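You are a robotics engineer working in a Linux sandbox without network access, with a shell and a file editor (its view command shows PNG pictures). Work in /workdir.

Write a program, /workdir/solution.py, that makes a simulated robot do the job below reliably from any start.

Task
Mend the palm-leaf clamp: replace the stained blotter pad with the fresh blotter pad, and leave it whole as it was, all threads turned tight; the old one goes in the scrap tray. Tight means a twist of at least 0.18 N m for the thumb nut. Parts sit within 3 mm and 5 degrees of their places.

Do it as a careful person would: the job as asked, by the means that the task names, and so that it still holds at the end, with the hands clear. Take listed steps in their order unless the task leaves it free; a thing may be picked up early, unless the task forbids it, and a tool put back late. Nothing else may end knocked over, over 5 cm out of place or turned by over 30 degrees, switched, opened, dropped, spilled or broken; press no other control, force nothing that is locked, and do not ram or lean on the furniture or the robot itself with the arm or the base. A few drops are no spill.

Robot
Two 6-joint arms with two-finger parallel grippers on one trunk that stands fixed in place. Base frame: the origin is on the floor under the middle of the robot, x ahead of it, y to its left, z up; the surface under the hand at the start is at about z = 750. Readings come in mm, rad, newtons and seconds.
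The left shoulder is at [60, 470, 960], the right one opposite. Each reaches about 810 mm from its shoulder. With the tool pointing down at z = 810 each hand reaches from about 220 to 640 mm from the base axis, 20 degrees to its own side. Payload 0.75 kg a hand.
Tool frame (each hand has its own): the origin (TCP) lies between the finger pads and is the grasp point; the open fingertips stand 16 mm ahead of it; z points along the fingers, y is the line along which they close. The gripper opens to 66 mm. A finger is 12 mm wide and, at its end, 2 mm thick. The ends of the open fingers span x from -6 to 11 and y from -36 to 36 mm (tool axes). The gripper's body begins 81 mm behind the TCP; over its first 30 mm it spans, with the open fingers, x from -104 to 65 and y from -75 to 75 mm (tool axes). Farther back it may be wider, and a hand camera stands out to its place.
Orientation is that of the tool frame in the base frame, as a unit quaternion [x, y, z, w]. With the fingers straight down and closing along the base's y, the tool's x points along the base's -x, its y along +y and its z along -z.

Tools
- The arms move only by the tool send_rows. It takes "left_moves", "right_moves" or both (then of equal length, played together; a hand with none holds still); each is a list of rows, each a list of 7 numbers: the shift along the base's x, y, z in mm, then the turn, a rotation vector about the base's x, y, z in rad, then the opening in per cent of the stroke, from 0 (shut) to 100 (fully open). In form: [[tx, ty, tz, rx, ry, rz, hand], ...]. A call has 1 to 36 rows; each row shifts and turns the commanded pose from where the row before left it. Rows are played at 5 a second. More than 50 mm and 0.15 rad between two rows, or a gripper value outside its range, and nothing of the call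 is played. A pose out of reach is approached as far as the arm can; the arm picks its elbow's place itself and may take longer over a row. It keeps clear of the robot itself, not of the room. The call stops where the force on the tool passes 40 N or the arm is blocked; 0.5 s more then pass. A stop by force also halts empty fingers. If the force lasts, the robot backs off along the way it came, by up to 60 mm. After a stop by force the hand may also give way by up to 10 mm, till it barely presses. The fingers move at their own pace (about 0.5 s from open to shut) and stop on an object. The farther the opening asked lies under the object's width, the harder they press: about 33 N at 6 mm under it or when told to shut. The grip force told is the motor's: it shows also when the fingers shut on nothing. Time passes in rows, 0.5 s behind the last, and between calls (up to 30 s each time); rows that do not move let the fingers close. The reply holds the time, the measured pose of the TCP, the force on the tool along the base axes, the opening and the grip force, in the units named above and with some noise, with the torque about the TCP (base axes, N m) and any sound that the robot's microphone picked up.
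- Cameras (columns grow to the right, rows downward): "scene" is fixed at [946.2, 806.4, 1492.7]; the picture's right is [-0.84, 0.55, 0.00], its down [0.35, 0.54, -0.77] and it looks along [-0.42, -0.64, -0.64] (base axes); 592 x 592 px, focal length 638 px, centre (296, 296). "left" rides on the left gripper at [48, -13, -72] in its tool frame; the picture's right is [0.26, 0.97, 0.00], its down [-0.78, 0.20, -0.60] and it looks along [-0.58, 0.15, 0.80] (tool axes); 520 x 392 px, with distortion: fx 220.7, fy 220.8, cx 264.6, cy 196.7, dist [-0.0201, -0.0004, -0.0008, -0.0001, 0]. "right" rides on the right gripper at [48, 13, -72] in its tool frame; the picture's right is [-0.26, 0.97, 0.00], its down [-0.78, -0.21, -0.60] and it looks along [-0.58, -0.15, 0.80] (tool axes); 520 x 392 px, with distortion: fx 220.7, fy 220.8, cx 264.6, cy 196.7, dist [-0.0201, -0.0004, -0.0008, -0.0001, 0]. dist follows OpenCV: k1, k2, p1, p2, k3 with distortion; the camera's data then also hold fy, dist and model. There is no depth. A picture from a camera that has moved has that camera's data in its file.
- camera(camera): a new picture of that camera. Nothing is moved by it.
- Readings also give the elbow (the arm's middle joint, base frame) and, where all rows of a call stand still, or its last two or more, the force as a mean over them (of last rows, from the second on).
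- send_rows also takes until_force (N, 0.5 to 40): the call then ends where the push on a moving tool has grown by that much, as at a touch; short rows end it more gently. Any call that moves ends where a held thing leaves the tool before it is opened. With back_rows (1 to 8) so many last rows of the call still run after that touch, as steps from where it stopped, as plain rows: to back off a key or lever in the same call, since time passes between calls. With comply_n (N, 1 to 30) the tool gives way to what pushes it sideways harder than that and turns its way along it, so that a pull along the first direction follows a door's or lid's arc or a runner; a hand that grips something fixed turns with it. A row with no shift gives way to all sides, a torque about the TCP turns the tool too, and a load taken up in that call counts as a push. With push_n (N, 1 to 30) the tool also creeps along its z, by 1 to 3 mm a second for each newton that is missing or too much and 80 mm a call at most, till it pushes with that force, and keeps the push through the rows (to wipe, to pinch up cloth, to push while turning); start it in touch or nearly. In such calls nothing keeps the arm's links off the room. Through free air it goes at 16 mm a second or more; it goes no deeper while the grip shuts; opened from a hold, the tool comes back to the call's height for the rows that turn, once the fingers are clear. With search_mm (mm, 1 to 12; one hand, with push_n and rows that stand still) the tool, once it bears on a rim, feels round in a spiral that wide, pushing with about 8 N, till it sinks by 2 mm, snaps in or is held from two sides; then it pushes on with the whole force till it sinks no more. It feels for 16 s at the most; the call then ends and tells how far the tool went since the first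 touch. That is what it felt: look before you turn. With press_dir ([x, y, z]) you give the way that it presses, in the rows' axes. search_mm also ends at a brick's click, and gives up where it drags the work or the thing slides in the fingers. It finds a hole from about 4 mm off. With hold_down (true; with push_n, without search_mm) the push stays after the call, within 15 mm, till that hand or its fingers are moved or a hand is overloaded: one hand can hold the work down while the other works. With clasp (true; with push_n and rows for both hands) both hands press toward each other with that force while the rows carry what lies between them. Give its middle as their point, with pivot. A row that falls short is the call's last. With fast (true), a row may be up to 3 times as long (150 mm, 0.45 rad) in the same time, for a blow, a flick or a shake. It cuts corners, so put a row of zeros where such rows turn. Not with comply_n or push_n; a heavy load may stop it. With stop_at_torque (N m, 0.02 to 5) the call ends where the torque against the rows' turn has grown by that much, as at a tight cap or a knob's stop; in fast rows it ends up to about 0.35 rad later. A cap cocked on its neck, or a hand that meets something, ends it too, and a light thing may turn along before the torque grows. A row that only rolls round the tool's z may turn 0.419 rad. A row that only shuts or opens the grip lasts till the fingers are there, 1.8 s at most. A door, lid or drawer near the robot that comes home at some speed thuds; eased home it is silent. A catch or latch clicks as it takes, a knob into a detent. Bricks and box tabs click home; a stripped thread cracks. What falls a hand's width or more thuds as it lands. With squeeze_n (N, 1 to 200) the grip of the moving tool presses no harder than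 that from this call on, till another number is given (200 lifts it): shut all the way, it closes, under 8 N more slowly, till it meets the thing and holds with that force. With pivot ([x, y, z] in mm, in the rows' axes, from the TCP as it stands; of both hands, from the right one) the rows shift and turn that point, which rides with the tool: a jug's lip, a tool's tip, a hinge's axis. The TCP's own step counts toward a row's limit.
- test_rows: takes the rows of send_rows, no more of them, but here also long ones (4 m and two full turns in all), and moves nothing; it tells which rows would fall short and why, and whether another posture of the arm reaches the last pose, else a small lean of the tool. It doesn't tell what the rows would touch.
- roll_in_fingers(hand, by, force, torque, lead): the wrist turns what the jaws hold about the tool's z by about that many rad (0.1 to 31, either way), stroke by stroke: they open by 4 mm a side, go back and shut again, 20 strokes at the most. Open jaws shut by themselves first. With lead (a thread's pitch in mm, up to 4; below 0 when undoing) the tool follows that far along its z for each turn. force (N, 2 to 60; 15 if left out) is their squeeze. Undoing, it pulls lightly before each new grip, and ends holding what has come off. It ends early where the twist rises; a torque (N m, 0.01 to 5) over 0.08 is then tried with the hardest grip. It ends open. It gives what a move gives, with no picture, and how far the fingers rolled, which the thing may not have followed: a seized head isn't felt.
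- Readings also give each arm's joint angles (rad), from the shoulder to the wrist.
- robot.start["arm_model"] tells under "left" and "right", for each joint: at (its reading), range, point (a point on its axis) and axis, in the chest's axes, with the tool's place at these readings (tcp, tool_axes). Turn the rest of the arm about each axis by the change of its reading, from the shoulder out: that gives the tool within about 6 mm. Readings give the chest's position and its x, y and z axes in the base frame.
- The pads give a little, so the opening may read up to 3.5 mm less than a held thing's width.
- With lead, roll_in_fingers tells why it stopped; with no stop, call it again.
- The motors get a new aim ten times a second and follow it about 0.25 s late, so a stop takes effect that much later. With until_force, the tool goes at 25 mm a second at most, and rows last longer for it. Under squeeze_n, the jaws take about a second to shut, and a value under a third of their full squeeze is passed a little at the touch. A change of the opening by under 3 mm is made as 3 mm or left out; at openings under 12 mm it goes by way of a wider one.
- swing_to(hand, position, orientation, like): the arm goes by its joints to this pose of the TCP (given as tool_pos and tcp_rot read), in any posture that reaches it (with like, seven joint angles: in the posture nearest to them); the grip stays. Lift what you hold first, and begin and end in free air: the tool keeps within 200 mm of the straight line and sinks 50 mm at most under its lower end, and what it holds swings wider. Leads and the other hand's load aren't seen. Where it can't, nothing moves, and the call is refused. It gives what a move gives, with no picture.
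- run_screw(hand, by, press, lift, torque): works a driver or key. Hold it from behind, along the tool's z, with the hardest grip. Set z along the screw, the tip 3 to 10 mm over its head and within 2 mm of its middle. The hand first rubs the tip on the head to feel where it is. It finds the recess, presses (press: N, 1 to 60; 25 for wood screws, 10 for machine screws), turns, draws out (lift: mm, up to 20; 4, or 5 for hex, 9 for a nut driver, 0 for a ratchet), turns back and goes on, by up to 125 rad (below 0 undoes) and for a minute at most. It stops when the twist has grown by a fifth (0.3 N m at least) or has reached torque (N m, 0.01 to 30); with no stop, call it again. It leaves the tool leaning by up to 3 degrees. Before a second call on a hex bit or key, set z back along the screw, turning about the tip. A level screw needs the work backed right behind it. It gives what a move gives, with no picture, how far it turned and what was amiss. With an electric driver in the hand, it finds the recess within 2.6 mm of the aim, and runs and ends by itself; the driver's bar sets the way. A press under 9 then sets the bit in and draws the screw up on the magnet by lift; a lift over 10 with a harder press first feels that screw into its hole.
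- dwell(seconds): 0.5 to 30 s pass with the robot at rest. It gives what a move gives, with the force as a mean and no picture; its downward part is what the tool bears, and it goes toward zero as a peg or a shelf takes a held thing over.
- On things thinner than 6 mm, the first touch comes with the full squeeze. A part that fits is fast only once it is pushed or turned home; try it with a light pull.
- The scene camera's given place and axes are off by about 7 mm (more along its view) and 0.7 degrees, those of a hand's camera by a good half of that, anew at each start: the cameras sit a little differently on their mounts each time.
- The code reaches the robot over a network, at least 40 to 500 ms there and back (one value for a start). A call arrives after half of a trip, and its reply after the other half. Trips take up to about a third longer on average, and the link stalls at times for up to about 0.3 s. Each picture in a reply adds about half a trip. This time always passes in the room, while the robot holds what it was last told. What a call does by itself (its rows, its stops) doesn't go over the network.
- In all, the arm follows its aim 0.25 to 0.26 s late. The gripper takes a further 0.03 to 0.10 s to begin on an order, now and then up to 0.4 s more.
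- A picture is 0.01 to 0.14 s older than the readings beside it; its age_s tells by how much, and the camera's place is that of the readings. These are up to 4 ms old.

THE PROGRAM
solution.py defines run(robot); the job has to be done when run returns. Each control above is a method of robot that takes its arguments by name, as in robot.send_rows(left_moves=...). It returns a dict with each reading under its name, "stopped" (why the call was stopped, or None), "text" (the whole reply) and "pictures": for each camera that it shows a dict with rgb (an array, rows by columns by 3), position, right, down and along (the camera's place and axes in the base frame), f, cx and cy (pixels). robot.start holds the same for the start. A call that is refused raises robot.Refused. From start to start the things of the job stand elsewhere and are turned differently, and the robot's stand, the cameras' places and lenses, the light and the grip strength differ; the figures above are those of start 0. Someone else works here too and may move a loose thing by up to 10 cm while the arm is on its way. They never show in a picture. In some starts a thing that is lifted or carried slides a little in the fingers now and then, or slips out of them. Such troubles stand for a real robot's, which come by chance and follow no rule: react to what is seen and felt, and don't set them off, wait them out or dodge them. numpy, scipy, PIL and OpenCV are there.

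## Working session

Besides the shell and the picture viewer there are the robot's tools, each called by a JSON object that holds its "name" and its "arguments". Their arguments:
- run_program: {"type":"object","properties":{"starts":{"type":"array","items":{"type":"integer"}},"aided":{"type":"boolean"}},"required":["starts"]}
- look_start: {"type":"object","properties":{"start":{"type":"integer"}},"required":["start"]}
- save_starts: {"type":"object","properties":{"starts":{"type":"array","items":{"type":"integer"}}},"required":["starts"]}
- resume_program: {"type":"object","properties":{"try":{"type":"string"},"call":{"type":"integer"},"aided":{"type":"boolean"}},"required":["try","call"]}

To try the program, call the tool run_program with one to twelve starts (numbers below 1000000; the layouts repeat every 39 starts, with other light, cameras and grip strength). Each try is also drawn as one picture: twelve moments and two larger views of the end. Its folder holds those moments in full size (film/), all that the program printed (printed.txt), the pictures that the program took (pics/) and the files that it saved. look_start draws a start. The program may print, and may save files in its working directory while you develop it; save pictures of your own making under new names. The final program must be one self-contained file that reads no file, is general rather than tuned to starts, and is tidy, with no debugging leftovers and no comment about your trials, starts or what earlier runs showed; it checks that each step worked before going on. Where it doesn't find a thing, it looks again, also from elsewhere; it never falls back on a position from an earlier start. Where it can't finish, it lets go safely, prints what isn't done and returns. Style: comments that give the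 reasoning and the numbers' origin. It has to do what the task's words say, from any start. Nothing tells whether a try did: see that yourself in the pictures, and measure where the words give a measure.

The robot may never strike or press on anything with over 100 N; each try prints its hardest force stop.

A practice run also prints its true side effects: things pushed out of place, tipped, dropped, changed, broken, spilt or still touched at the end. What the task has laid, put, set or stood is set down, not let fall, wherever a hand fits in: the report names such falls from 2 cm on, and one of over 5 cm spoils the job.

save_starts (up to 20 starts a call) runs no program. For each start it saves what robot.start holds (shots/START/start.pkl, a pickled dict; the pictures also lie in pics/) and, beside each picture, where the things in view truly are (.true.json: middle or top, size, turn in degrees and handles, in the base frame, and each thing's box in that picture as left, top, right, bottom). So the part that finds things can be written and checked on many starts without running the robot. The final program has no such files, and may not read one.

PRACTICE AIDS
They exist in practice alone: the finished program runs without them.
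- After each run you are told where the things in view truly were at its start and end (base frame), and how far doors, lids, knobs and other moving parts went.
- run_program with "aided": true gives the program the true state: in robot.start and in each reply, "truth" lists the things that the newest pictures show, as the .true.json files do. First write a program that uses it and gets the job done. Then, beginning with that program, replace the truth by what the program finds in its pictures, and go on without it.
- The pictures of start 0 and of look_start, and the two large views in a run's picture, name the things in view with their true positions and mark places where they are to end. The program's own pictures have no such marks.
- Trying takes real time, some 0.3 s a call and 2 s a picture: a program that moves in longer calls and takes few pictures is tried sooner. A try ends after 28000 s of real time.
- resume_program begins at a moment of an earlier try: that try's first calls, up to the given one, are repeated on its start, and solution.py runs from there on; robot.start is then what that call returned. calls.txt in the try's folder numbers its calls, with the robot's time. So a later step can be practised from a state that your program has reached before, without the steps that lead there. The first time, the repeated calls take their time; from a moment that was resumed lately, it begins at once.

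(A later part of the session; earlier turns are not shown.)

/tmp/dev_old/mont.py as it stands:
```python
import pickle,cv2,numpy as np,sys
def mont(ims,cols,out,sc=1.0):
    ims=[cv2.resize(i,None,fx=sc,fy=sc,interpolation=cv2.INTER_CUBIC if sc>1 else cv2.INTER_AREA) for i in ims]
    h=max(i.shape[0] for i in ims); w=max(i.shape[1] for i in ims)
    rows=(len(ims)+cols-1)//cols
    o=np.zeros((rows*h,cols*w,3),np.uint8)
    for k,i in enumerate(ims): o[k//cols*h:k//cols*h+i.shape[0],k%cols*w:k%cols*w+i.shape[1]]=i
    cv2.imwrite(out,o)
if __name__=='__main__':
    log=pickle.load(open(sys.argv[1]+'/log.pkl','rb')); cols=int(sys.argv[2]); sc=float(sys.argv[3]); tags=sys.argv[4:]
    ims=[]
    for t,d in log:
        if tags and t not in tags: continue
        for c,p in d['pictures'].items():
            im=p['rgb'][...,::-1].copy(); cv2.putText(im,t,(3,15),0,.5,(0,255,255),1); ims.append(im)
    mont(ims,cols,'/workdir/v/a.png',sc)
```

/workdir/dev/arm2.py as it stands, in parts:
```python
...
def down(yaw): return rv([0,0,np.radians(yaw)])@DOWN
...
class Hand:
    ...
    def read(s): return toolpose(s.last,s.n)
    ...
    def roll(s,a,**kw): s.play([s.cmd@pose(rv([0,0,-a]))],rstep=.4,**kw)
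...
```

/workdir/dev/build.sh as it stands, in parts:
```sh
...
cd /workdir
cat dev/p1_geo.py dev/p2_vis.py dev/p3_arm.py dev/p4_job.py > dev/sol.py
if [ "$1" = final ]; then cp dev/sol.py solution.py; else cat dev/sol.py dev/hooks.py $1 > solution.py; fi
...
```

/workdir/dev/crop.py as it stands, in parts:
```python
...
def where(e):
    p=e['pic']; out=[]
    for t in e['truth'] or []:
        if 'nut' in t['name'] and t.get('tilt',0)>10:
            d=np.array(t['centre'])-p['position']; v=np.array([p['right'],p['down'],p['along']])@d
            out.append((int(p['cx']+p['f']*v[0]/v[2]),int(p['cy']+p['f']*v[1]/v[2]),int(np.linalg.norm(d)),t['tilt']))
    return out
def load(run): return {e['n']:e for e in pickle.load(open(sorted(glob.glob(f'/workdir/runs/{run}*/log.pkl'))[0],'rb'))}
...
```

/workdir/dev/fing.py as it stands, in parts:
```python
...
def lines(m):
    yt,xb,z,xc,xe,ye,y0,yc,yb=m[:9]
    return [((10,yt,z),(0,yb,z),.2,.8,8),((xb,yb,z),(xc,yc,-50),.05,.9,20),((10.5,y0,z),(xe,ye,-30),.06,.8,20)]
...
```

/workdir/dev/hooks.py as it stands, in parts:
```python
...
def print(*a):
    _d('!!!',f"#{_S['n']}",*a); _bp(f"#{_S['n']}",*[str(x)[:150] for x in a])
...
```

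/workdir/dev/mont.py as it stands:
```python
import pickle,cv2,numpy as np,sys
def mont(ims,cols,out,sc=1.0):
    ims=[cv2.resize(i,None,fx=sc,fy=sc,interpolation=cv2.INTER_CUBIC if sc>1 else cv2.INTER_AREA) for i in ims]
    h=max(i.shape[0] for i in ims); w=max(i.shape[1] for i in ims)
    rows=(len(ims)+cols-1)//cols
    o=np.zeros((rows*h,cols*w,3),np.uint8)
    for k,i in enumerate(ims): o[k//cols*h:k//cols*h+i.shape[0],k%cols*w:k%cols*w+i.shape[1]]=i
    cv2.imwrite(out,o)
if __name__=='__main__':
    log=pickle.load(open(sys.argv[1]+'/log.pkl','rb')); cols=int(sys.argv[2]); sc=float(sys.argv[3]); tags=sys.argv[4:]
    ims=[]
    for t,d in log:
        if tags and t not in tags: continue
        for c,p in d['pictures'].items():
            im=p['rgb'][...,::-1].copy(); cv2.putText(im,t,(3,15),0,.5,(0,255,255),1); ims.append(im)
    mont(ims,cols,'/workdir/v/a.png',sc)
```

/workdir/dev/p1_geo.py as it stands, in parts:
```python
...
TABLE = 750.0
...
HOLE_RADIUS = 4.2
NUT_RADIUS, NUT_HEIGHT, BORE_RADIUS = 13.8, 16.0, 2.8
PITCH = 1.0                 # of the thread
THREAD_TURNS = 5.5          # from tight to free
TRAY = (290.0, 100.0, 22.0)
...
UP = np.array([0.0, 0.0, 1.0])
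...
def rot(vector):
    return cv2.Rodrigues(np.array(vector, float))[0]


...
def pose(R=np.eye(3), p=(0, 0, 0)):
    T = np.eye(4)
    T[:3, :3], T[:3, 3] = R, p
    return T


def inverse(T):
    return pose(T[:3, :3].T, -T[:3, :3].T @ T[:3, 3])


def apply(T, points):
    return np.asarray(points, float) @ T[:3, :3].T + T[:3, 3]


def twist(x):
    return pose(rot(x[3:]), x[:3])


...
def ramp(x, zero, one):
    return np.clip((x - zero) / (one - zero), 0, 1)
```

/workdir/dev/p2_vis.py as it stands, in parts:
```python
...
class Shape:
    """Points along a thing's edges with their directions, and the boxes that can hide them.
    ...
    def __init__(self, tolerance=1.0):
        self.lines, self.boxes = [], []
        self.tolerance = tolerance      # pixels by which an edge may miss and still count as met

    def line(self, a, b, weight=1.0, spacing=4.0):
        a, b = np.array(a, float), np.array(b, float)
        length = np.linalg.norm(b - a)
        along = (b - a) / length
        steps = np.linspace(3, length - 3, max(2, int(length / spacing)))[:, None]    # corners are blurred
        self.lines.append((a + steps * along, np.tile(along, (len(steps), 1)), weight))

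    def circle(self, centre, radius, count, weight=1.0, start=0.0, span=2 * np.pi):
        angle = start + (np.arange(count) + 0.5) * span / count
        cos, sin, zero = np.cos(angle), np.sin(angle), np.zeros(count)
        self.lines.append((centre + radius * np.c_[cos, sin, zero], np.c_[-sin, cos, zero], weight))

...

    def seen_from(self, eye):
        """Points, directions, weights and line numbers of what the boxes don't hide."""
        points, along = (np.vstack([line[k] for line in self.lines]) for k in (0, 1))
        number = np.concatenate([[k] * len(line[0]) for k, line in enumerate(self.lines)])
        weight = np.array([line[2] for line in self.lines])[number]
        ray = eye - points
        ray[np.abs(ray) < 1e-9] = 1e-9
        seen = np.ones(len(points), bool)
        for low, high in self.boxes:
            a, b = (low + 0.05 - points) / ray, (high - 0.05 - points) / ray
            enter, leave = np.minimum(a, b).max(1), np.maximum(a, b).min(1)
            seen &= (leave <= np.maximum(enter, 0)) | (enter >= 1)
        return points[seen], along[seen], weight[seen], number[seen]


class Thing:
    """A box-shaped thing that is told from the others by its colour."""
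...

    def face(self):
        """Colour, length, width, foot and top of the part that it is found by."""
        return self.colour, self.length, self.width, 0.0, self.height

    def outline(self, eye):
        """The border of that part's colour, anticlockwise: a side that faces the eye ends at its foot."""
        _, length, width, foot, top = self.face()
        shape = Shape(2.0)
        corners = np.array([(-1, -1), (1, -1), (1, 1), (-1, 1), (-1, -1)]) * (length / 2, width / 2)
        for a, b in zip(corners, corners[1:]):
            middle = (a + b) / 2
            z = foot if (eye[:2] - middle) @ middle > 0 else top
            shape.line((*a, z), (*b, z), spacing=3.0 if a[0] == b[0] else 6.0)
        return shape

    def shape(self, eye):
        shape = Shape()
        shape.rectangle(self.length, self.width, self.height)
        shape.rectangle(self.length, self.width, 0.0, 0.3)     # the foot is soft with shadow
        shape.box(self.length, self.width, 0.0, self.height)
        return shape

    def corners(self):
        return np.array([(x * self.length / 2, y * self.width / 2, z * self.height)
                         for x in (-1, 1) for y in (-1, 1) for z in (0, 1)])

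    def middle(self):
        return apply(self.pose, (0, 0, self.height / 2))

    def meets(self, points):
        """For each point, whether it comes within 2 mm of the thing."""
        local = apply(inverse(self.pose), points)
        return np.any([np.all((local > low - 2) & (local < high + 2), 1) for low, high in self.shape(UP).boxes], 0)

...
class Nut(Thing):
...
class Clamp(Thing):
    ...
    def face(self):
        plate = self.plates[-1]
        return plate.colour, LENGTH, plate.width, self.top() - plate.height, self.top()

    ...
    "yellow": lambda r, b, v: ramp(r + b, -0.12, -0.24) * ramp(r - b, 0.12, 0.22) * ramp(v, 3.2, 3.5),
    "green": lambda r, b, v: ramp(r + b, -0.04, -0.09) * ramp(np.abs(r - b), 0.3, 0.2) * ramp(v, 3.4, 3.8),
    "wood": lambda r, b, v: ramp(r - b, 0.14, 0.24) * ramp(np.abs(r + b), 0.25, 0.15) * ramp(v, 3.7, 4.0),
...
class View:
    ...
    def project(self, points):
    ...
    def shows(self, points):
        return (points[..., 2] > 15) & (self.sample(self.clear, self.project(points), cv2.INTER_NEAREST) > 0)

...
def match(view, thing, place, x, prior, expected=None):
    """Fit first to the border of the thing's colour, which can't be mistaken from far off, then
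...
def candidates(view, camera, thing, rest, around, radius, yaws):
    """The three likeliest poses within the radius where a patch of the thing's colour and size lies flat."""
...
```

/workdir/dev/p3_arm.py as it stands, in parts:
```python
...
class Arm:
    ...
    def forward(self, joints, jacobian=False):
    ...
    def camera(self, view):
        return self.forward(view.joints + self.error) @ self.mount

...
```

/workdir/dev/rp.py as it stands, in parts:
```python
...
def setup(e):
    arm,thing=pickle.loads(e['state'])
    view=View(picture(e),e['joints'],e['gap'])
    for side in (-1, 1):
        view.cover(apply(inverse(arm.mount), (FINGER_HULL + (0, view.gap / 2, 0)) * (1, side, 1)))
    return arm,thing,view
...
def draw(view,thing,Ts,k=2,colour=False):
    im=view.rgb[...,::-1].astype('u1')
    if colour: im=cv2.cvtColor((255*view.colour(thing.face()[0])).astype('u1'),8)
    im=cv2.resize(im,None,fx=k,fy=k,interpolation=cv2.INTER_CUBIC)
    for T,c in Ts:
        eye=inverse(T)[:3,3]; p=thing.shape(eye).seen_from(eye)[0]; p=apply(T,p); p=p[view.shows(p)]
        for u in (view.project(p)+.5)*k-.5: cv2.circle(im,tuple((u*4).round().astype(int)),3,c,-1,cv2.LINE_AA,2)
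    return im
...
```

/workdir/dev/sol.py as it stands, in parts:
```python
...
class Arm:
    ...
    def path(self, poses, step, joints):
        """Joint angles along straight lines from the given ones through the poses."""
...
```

View /workdir/v/a.png

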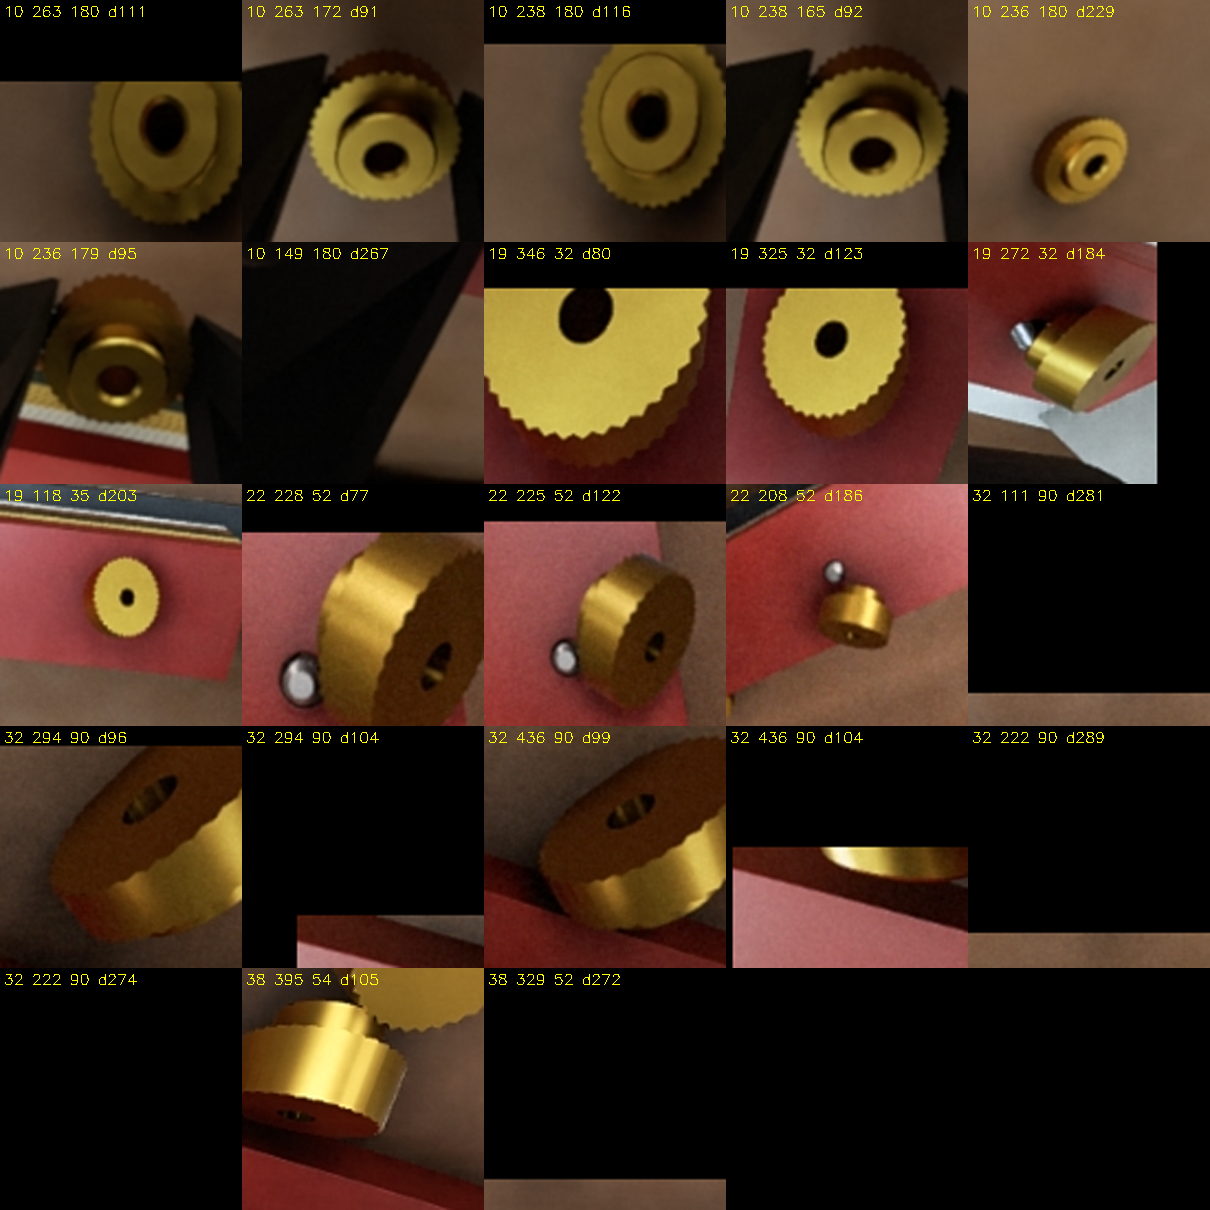

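```bash
cd /workdir && cat dev/maps.py && python dev/maps.py 028
```

```text
import sys,glob,pickle; sys.path.insert(0,'/workdir/dev')
import sol; from sol import *
from mont import mont
Job.look_over=Job.finish; ims=[]
for run in sorted(glob.glob('/workdir/runs/'+sys.argv[1]+'*')):
    cks=sorted(glob.glob(run+'/ck_*.pkl'),key=lambda f:int(f.split('_')[-1][:-4]))
    if len(cks)<2: continue
    job=pickle.load(open(cks[1],'rb'))[0]
    if job.blocked is None: continue
    job.leaflet=job.blocked*(GRID_Y[:,None]>job.clamp.pose[1,3]+165)*(np.cumsum(job.blocked==0,1)>8)
    k=2; im=cv2.cvtColor(cv2.resize(255-100*job.blocked-80*job.leaflet,None,fx=k,fy=k,interpolation=0),8)
    px=lambda p:(int((p[0]-GRID_X[0])/5*k+k/2),int((p[1]-GRID_Y[0])/5*k+k/2))
    def box(P,t,c):
        q=apply(P,t.corners())[[0,2,6,4]]; cv2.polylines(im,[np.array([px(p) for p in q])],True,c,1)
    for t in (job.clamp,job.tray,job.fresh): box(t.pose,t,(255,0,0))
    try:
        for nut in job.nuts:
            arm=job.nearest(nut.pose[:3,3]); S=job.nut_spot(arm,nut); box(S,nut,(0,160,200)); nut.pose=S; job.loose.append(nut)
        S=job.pile_spot(job.fresh); box(S,job.fresh,(0,0,255)); b=job.clamp.plates[-1]; b.pose=S; job.loose.append(b)
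        box(job.passing_spot(job.stained),job.fresh,(0,160,0))
    except (Failure,AttributeError) as f: print(run,f)
    cv2.putText(im,run.split('/')[-1][4:],(100,15),0,.5,(0,0,255),1); ims.append(im[::-1])
mont(ims,5,'/workdir/v/a.png',1.0)
/workdir/runs/028_start10 there is no room on the table for the stained pad
/workdir/runs/028_start6 there is no room on the table for the fresh pad
```

View /workdir/v/a.png

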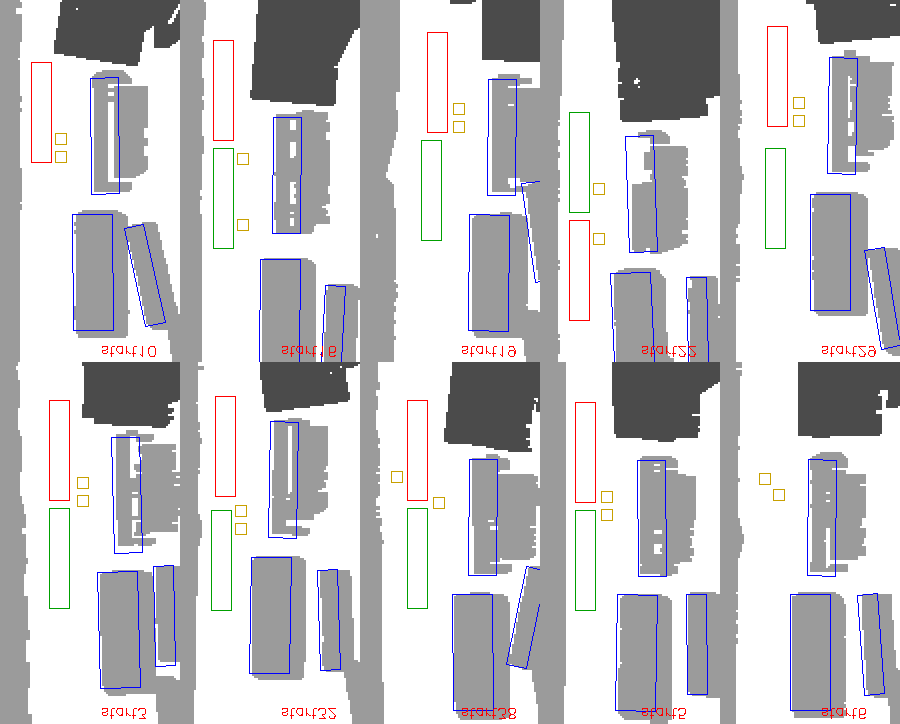

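```bash
cd /workdir && cat dev/rp.py && cat > dev/t2.py <<'E'
import sys; sys.path.insert(0,'/workdir/dev')
from crop import *
ims=[]
for run,ns in (('028_start10',(263,236,149)),('028_start19',(272,118)),('028_start22',(225,208)),('028_start32',(294,436)),('028_start38',(395,))):
    log=load(run)
    for n in ns:
        e=log[n]; rgb=cv2.imdecode(e['pic']['rgb'],1).astype('f4')
        lg=np.log(cv2.GaussianBlur(rgb,(0,0),.8)+10); r,b,v=lg[...,0]-lg[...,1],lg[...,2]-lg[...,1],lg.mean(2)
        cx,cy,*_=where(e)[0]; h=60
        cut=lambda a:cv2.copyMakeBorder(a,h+99,h+99,h+99,h+99,0)[cy+99:cy+99+2*h,cx+99:cx+99+2*h]
        vis=lambda a,lo,hi:cv2.applyColorMap((np.clip((a-lo)/(hi-lo),0,1)*255).astype('u1'),cv2.COLORMAP_TURBO)
        ims.append(np.vstack([cut(rgb[...,::-1].astype('u1')),cut(vis(b,-1.2,0.3)),cut(vis(b+.3*r,-1.2,.3)),cut(vis(r,-.3,1.2))]))
cv2.imwrite('/workdir/v/a.png',np.hstack(ims))
E
python dev/t2.py
```

```text
"""Replay of logged sightings with the present dev/sol.py.  rp.py RUN cols scale n1 n2 ... (no n: all, text only)"""
import sys,glob,pickle,cv2,numpy as np
sys.path.insert(0,'/workdir/dev')
import sol
from sol import *
from mont import mont
np.set_printoptions(precision=2,suppress=True,linewidth=200)
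def load(run):
    return pickle.load(open(sorted(glob.glob('/workdir/runs/'+run+'*'))[0]+'/log.pkl','rb'))
def picture(e):
    p=dict(e['pic']); p['rgb']=cv2.imdecode(p['rgb'],1); return p
def setup(e):
    arm,thing=pickle.loads(e['state'])
    view=View(picture(e),e['joints'],e['gap'])
    for side in (-1, 1):
        view.cover(apply(inverse(arm.mount), (FINGER_HULL + (0, view.gap / 2, 0)) * (1, side, 1)))
    return arm,thing,view
M=[]
_m=sol.match
def match(view,thing,place,x,prior,*a,**k):
    r=_m(view,thing,place,x,prior,*a,**k); M.append((place(x),place(r[0]),round(float(r[2]),2),int(r[0]@prior@r[0]))); return r
sol.match=match
def draw(view,thing,Ts,k=2,colour=False):
    im=view.rgb[...,::-1].astype('u1')
    if colour: im=cv2.cvtColor((255*view.colour(thing.face()[0])).astype('u1'),8)
    im=cv2.resize(im,None,fx=k,fy=k,interpolation=cv2.INTER_CUBIC)
    for T,c in Ts:
        eye=inverse(T)[:3,3]; p=thing.shape(eye).seen_from(eye)[0]; p=apply(T,p); p=p[view.shows(p)]
        for u in (view.project(p)+.5)*k-.5: cv2.circle(im,tuple((u*4).round().astype(int)),3,c,-1,cv2.LINE_AA,2)
    return im
def replay(e):
    arm,thing,view=setup(e); M.clear()
    if e['kind']=='locate':
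        ok=arm.locate(thing,*e['args'],view=view,around=e['around']); P=thing.pose
    else:
        arm.view=lambda:view
        try: ok=arm.check_hold()
        except Mishap: ok=False
        P=arm.held_pose()
    return arm,thing,view,ok,P
if __name__=='__main__':
    log=load(sys.argv[1]); want=[a for a in sys.argv[4:]]; ims=[]
    for e in log:
        if want and str(e['n']) not in want and str(e['n'])+'c' not in want: continue
        arm,thing,view,ok,P=replay(e)
        print(e['n'],e['kind'],thing.name,ok,[m[2:] for m in M],*([] if P is None else [P[:3,3].round(1),round(np.degrees(yaw_of(P)),1)]))
        if want:
            Ts=[(max(M,key=lambda m:m[2])[1],(0,255,0) if ok else (0,0,255))] if M else []
            if ok and thing.name=='clamp' and thing.bare_posts():
                P2=on_posts(view,arm.camera(view),thing); print('   posts',untwist(inverse(thing.pose)@P2)[[0,1,5]]*[1,1,57.3],P2[:2,3]); Ts=[(inverse(arm.camera(view))@P2,(0,255,0))]
            im=draw(view,thing,Ts); cv2.putText(im,str(e['n']),(5,30),0,1,(0,255,255),2); ims.append(im)
            if str(e['n'])+'c' in want: ims.append(draw(view,thing,Ts,colour=True))
    if want: mont(ims,int(sys.argv[2]),'/workdir/v/a.png',float(sys.argv[3])/2)
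```

View /workdir/v/a.png

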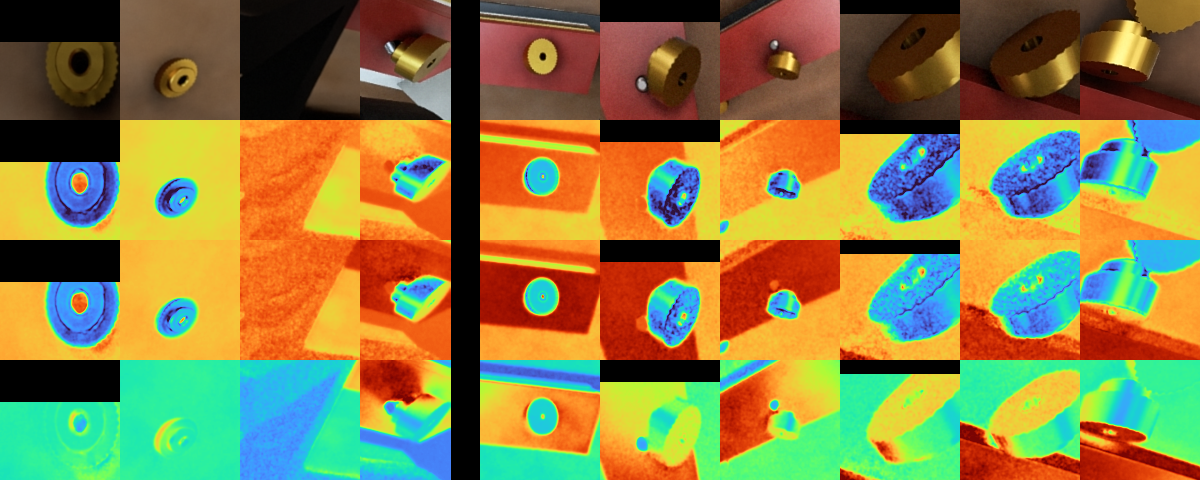

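```bash
cd /workdir && mkdir -p bak && cp dev/p1_geo.py dev/p2_vis.py dev/p3_arm.py dev/p4_job.py bak/ && python - <<'E'
import re
def sub(f,a,b):
    s=open(f).read(); assert s.count(a)==1,(f,a,s.count(a)); open(f,'w').write(s.replace(a,b))
g,v,r='dev/p1_geo.py','dev/p2_vis.py','dev/p3_arm.py'
sub(g,'NUT_RADIUS, NUT_HEIGHT, BORE_RADIUS = 13.8, 16.0, 2.8\n','NUT_RADIUS, NUT_HEIGHT, BORE_RADIUS = 13.8, 16.0, 2.8\nCOLLAR_RADIUS, COLLAR_HEIGHT = 8.3, 6.0       # the nut is a disc on a collar\n')
sub(v,'''        self.lines, self.boxes = [], []
''','''        self.lines, self.boxes, self.drums = [], [], []
''')
sub(v,'''    def seen_from(self, eye):
        """Points, directions, weights and line numbers of what the boxes don't hide."""''','''    def drum(self, radius, low, high, eye):
        """A cylinder round the z axis: its rims, and its two sides as the eye sees them."""
        for z in (low, high):
            self.circle((0, 0, z), radius, int(3.5 * radius))
        distance = np.hypot(*eye[:2])
        for angle in np.array([-1, 1]) * np.arccos(radius / distance) if distance > radius else []:
            side = rot(angle * UP) @ (eye * (1, 1, 0)) * radius / distance
            self.line(side + (low - 2) * UP, side + (high + 2) * UP, spacing=2.5)
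        self.drums.append((radius, low, high))

    def seen_from(self, eye):
        """Points, directions, weights and line numbers of what the boxes and drums don't hide."""''')
sub(v,'''        return points[seen], along[seen], weight[seen], number[seen]


class Thing:''','''        for radius, low, high in self.drums:
            enter, leave = np.sort((np.array([[low + 0.05], [high - 0.05]]) - points[:, 2]) / ray[:, 2], 0)
            nearest = np.clip(-(points * ray)[:, :2].sum(1) / (ray ** 2)[:, :2].sum(1), np.maximum(enter, 0), leave)
            seen &= (leave <= 0) | (np.hypot(*(points + nearest[:, None] * ray)[:, :2].T) > radius - 0.1)
        return points[seen], along[seen], weight[seen], number[seen]


class Thing:''')
sub(v,'''    def outline(self, eye):
        shape = Shape(1.7)                                      # the rim is knurled
        shape.circle((0, 0, NUT_HEIGHT), NUT_RADIUS, 48)        # only the top is yellow; the rim mirrors
        return shape

    def shape(self, eye):
        shape = self.outline(eye)
        shape.circle((0, 0, NUT_HEIGHT), BORE_RADIUS, 12)
        return shape
''','''    def face(self):
        """Upright, its top is an even yellow.  The rest mirrors, but is always poor in blue."""
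        return ("brass", 24.0, 24.0, 0.0, 10.0) if self.askew else super().face()

    def outline(self, eye):
        shape = Shape(1.7)                                      # the rim is knurled
        if self.askew:      # the convex hull of its edges, as the eye sees them
            points = self.shape(eye).seen_from(eye)[0]
            rays = (points - eye) @ Rotation.align_vectors([eye - 10 * UP], [UP])[0].as_matrix()
            hull = points[cv2.convexHull((rays[:, :2] / rays[:, 2:]).astype("f4") * 1e3, returnPoints=False)[:, 0]]
            along = np.roll(hull, -1, 0) - hull
            shape.lines.append((hull + along / 2, along / np.linalg.norm(along, axis=1)[:, None], 1.0))
        else:
            shape.circle((0, 0, NUT_HEIGHT), NUT_RADIUS, 48)
        return shape

    def shape(self, eye):
        shape = Shape(1.7)
        shape.circle((0, 0, NUT_HEIGHT), BORE_RADIUS, 12)
        if self.askew:
            shape.circle((0, 0, 0), BORE_RADIUS, 12)
            shape.drum(NUT_RADIUS, COLLAR_HEIGHT, NUT_HEIGHT, eye)
            shape.drum(COLLAR_RADIUS, 0.0, COLLAR_HEIGHT, eye)
        else:
            shape.circle((0, 0, NUT_HEIGHT), NUT_RADIUS, 48)
        return shape

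    def attitudes(self):
        """It comes to rest upright, on the edges of collar and disc, on its rim or upside down."""
        tilts = [np.zeros(3), np.array([np.pi, 0, 0])]
        tilts += [tilt * np.array([np.cos(a), np.sin(a), 0]) for tilt in (0.87, np.pi / 2) for a in np.arange(10) * np.pi / 5]
        return [pose(rot(tilt), 10 * UP) @ pose(p=-10 * UP) for tilt in tilts]
''')
sub(v,'''    "green": lambda''','''    "brass": lambda r, b, v: ramp(b, -0.35, -0.55),
    "green": lambda''')
E
cat > dev/t3.py <<'E'
"""try the general nut model on logged pictures"""
import sys,time; sys.path.insert(0,'/workdir/dev')
from rp import *
import crop
def study(e,centre):
    arm,thing,view=setup(e); nut=Nut('n',0); nut.askew=True
    doubt=np.zeros((12,12)); doubt[:6,:6]=arm.doubt[:6,:6]*.01; doubt[6:,6:]=np.diag([20,20,20,.2,.2,.001])**2; prior=np.linalg.inv(doubt)
    res=[]; t0=time.process_time()
    rest=TABLE if centre[2]<800 else TABLE+87
    for g in candidates(view,arm.camera(view),nut,rest,np.array(centre[:2])+(10,0),25,[0])[:1]:
        for A in nut.attitudes():
            O=g@A
            place=lambda x:inverse(arm.forward(view.joints+arm.error+x[:6])@arm.mount)@O@twist(x[6:])
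            x,inf,sc=sol.match(view,nut,place,np.zeros(12),prior); T=place(x); eye=inverse(T)[:3,3]
            p=nut.shape(eye).seen_from(eye)[0]; n=view.shows(apply(T,p)).sum(); P=O@twist(x[6:])
            res.append((sc,n,x@prior@x,P,T))
    return view,nut,res,time.process_time()-t0
if __name__=='__main__':
  ims=[]
  for spec in sys.argv[1:]:
    run,ns=spec.split(':'); log=crop.load(run)
    for n in ns.split(','):
        e=log[int(n)]
        for t in e['truth']:
            if 'nut' not in t['name'] or t['centre'][2]==845 and t['tilt']==0: continue
            view,nut,res,dt=study(e,t['centre'])
            if not res: continue
            res.sort(key=lambda r:-(2*r[0]-1)*r[1]); d=[]
            for r in res:
                if all(r[3][:3,2]@q[3][:3,2]<.94 for q in d): d.append(r)
            print(run,n,'true',t['centre'],t['tilt'],f'{dt:.1f}s',' | '.join(f"{r[0]:.2f} n{r[1]} p{r[2]:.0f} tilt{np.degrees(np.arccos(r[3][2,2])):.0f} az{np.degrees(np.arctan2(r[3][1,2],r[3][0,2])):.0f} z{apply(r[3],(0,0,8))[2]:.0f}" for r in d[:3]))
            k=3; im=draw(view,nut,[(res[0][4],(0,255,0))],k); u=(view.project(apply(res[0][4],(0,0,8)))*k).astype(int); h=120
            im=cv2.copyMakeBorder(im,300,300,300,300,0)[u[1]+300-h:u[1]+300+h,u[0]+300-h:u[0]+300+h].copy()
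            if im.shape[:2]==(2*h,2*h): cv2.putText(im,f'{run[9:]} {n}',(3,16),0,.5,(0,255,255),1); ims.append(im)
  mont(ims,5,'/workdir/v/a.png',1)
E
dev/build.sh && python dev/t3.py 028_start10:238,236,149 028_start19:272,118,325 028_start22:225,208 028_start32:294 028_start38:395
```

```text
028_start10 238 true [283.0, 157.0, 758.0] 180 0.8s 0.88 n124 p0 tilt178 az128 z760 | 0.81 n79 p4 tilt28 az170 z754 | 0.82 n72 p0 tilt5 az-16 z752
028_start10 238 true [299.0, 106.0, 784.0] 165 0.8s 0.85 n74 p16 tilt48 az33 z781 | 0.80 n68 p11 tilt18 az167 z779 | 0.81 n65 p4 tilt33 az82 z781
028_start10 236 true [283.0, 157.0, 758.0] 180 0.8s 0.96 n146 p0 tilt177 az94 z757 | 0.84 n147 p19 tilt136 az139 z757 | 0.94 n94 p19 tilt1 az7 z752
028_start10 236 true [328.0, 41.0, 867.0] 179 0.7s 0.80 n64 p7 tilt38 az-127 z863 | 0.76 n64 p1 tilt59 az-164 z862 | 0.70 n73 p9 tilt36 az135 z862
028_start19 272 true [504.0, 186.0, 848.0] 32 0.8s 0.92 n118 p2 tilt39 az119 z839 | 0.69 n138 p5 tilt161 az-93 z837 | 0.67 n144 p9 tilt98 az35 z820
028_start19 272 true [507.0, 52.0, 864.0] 1 0.7s 1.00 n53 p19 tilt2 az-14 z864 | 0.70 n55 p1 tilt88 az-167 z865 | 0.61 n97 p10 tilt76 az29 z864
028_start19 118 true [504.0, 186.0, 848.0] 35 0.8s 1.00 n94 p4 tilt35 az136 z848 | 1.00 n90 p1 tilt6 az180 z832 | 0.96 n94 p2 tilt33 az-97 z849
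028_start19 325 true [504.0, 186.0, 848.0] 32 0.7s 1.00 n78 p4 tilt33 az138 z850 | 0.73 n96 p2 tilt74 az161 z846 | 0.69 n103 p4 tilt66 az87 z851
028_start19 325 true [400.0, 182.0, 758.0] 0 0.7s 1.00 n37 p0 tilt1 az-3 z756 | 0.87 n49 p0 tilt48 az123 z761 | 0.72 n81 p1 tilt98 az126 z753
028_start22 225 true [360.0, 12.0, 758.0] 0 0.7s 0.96 n71 p0 tilt51 az-84 z753 | 0.96 n68 p15 tilt5 az71 z764 | 0.78 n108 p0 tilt178 az122 z762
028_start22 225 true [394.0, -103.0, 848.0] 52 0.8s 0.97 n104 p1 tilt54 az140 z851 | 0.80 n135 p6 tilt113 az140 z851 | 0.73 n136 p6 tilt117 az-168 z855
028_start22 208 true [360.0, 12.0, 758.0] 0 0.7s 0.90 n100 p0 tilt86 az-160 z761 | 0.82 n93 p1 tilt100 az16 z757 | 0.72 n127 p0 tilt92 az128 z760
028_start22 208 true [394.0, -103.0, 848.0] 52 0.8s 0.92 n137 p3 tilt91 az145 z851 | 0.96 n113 p14 tilt53 az142 z850 | 0.73 n139 p8 tilt148 az-44 z844
028_start32 294 true [290.0, 201.0, 763.0] 90 0.8s 0.89 n84 p1 tilt91 az-114 z764 | 0.64 n76 p5 tilt64 az-151 z762 | 0.59 n121 p10 tilt143 az-131 z765
028_start38 395 true [311.0, 109.0, 758.0] 0 0.8s 0.97 n112 p12 tilt55 az-5 z764 | 0.67 n133 p4 tilt76 az-0 z764 | 0.72 n94 p10 tilt72 az-86 z719
028_start38 395 true [334.0, 102.0, 762.0] 54 0.8s 0.97 n112 p12 tilt55 az-5 z764 | 0.67 n133 p4 tilt76 az-0 z764 | 0.72 n94 p10 tilt72 az-86 z719
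```

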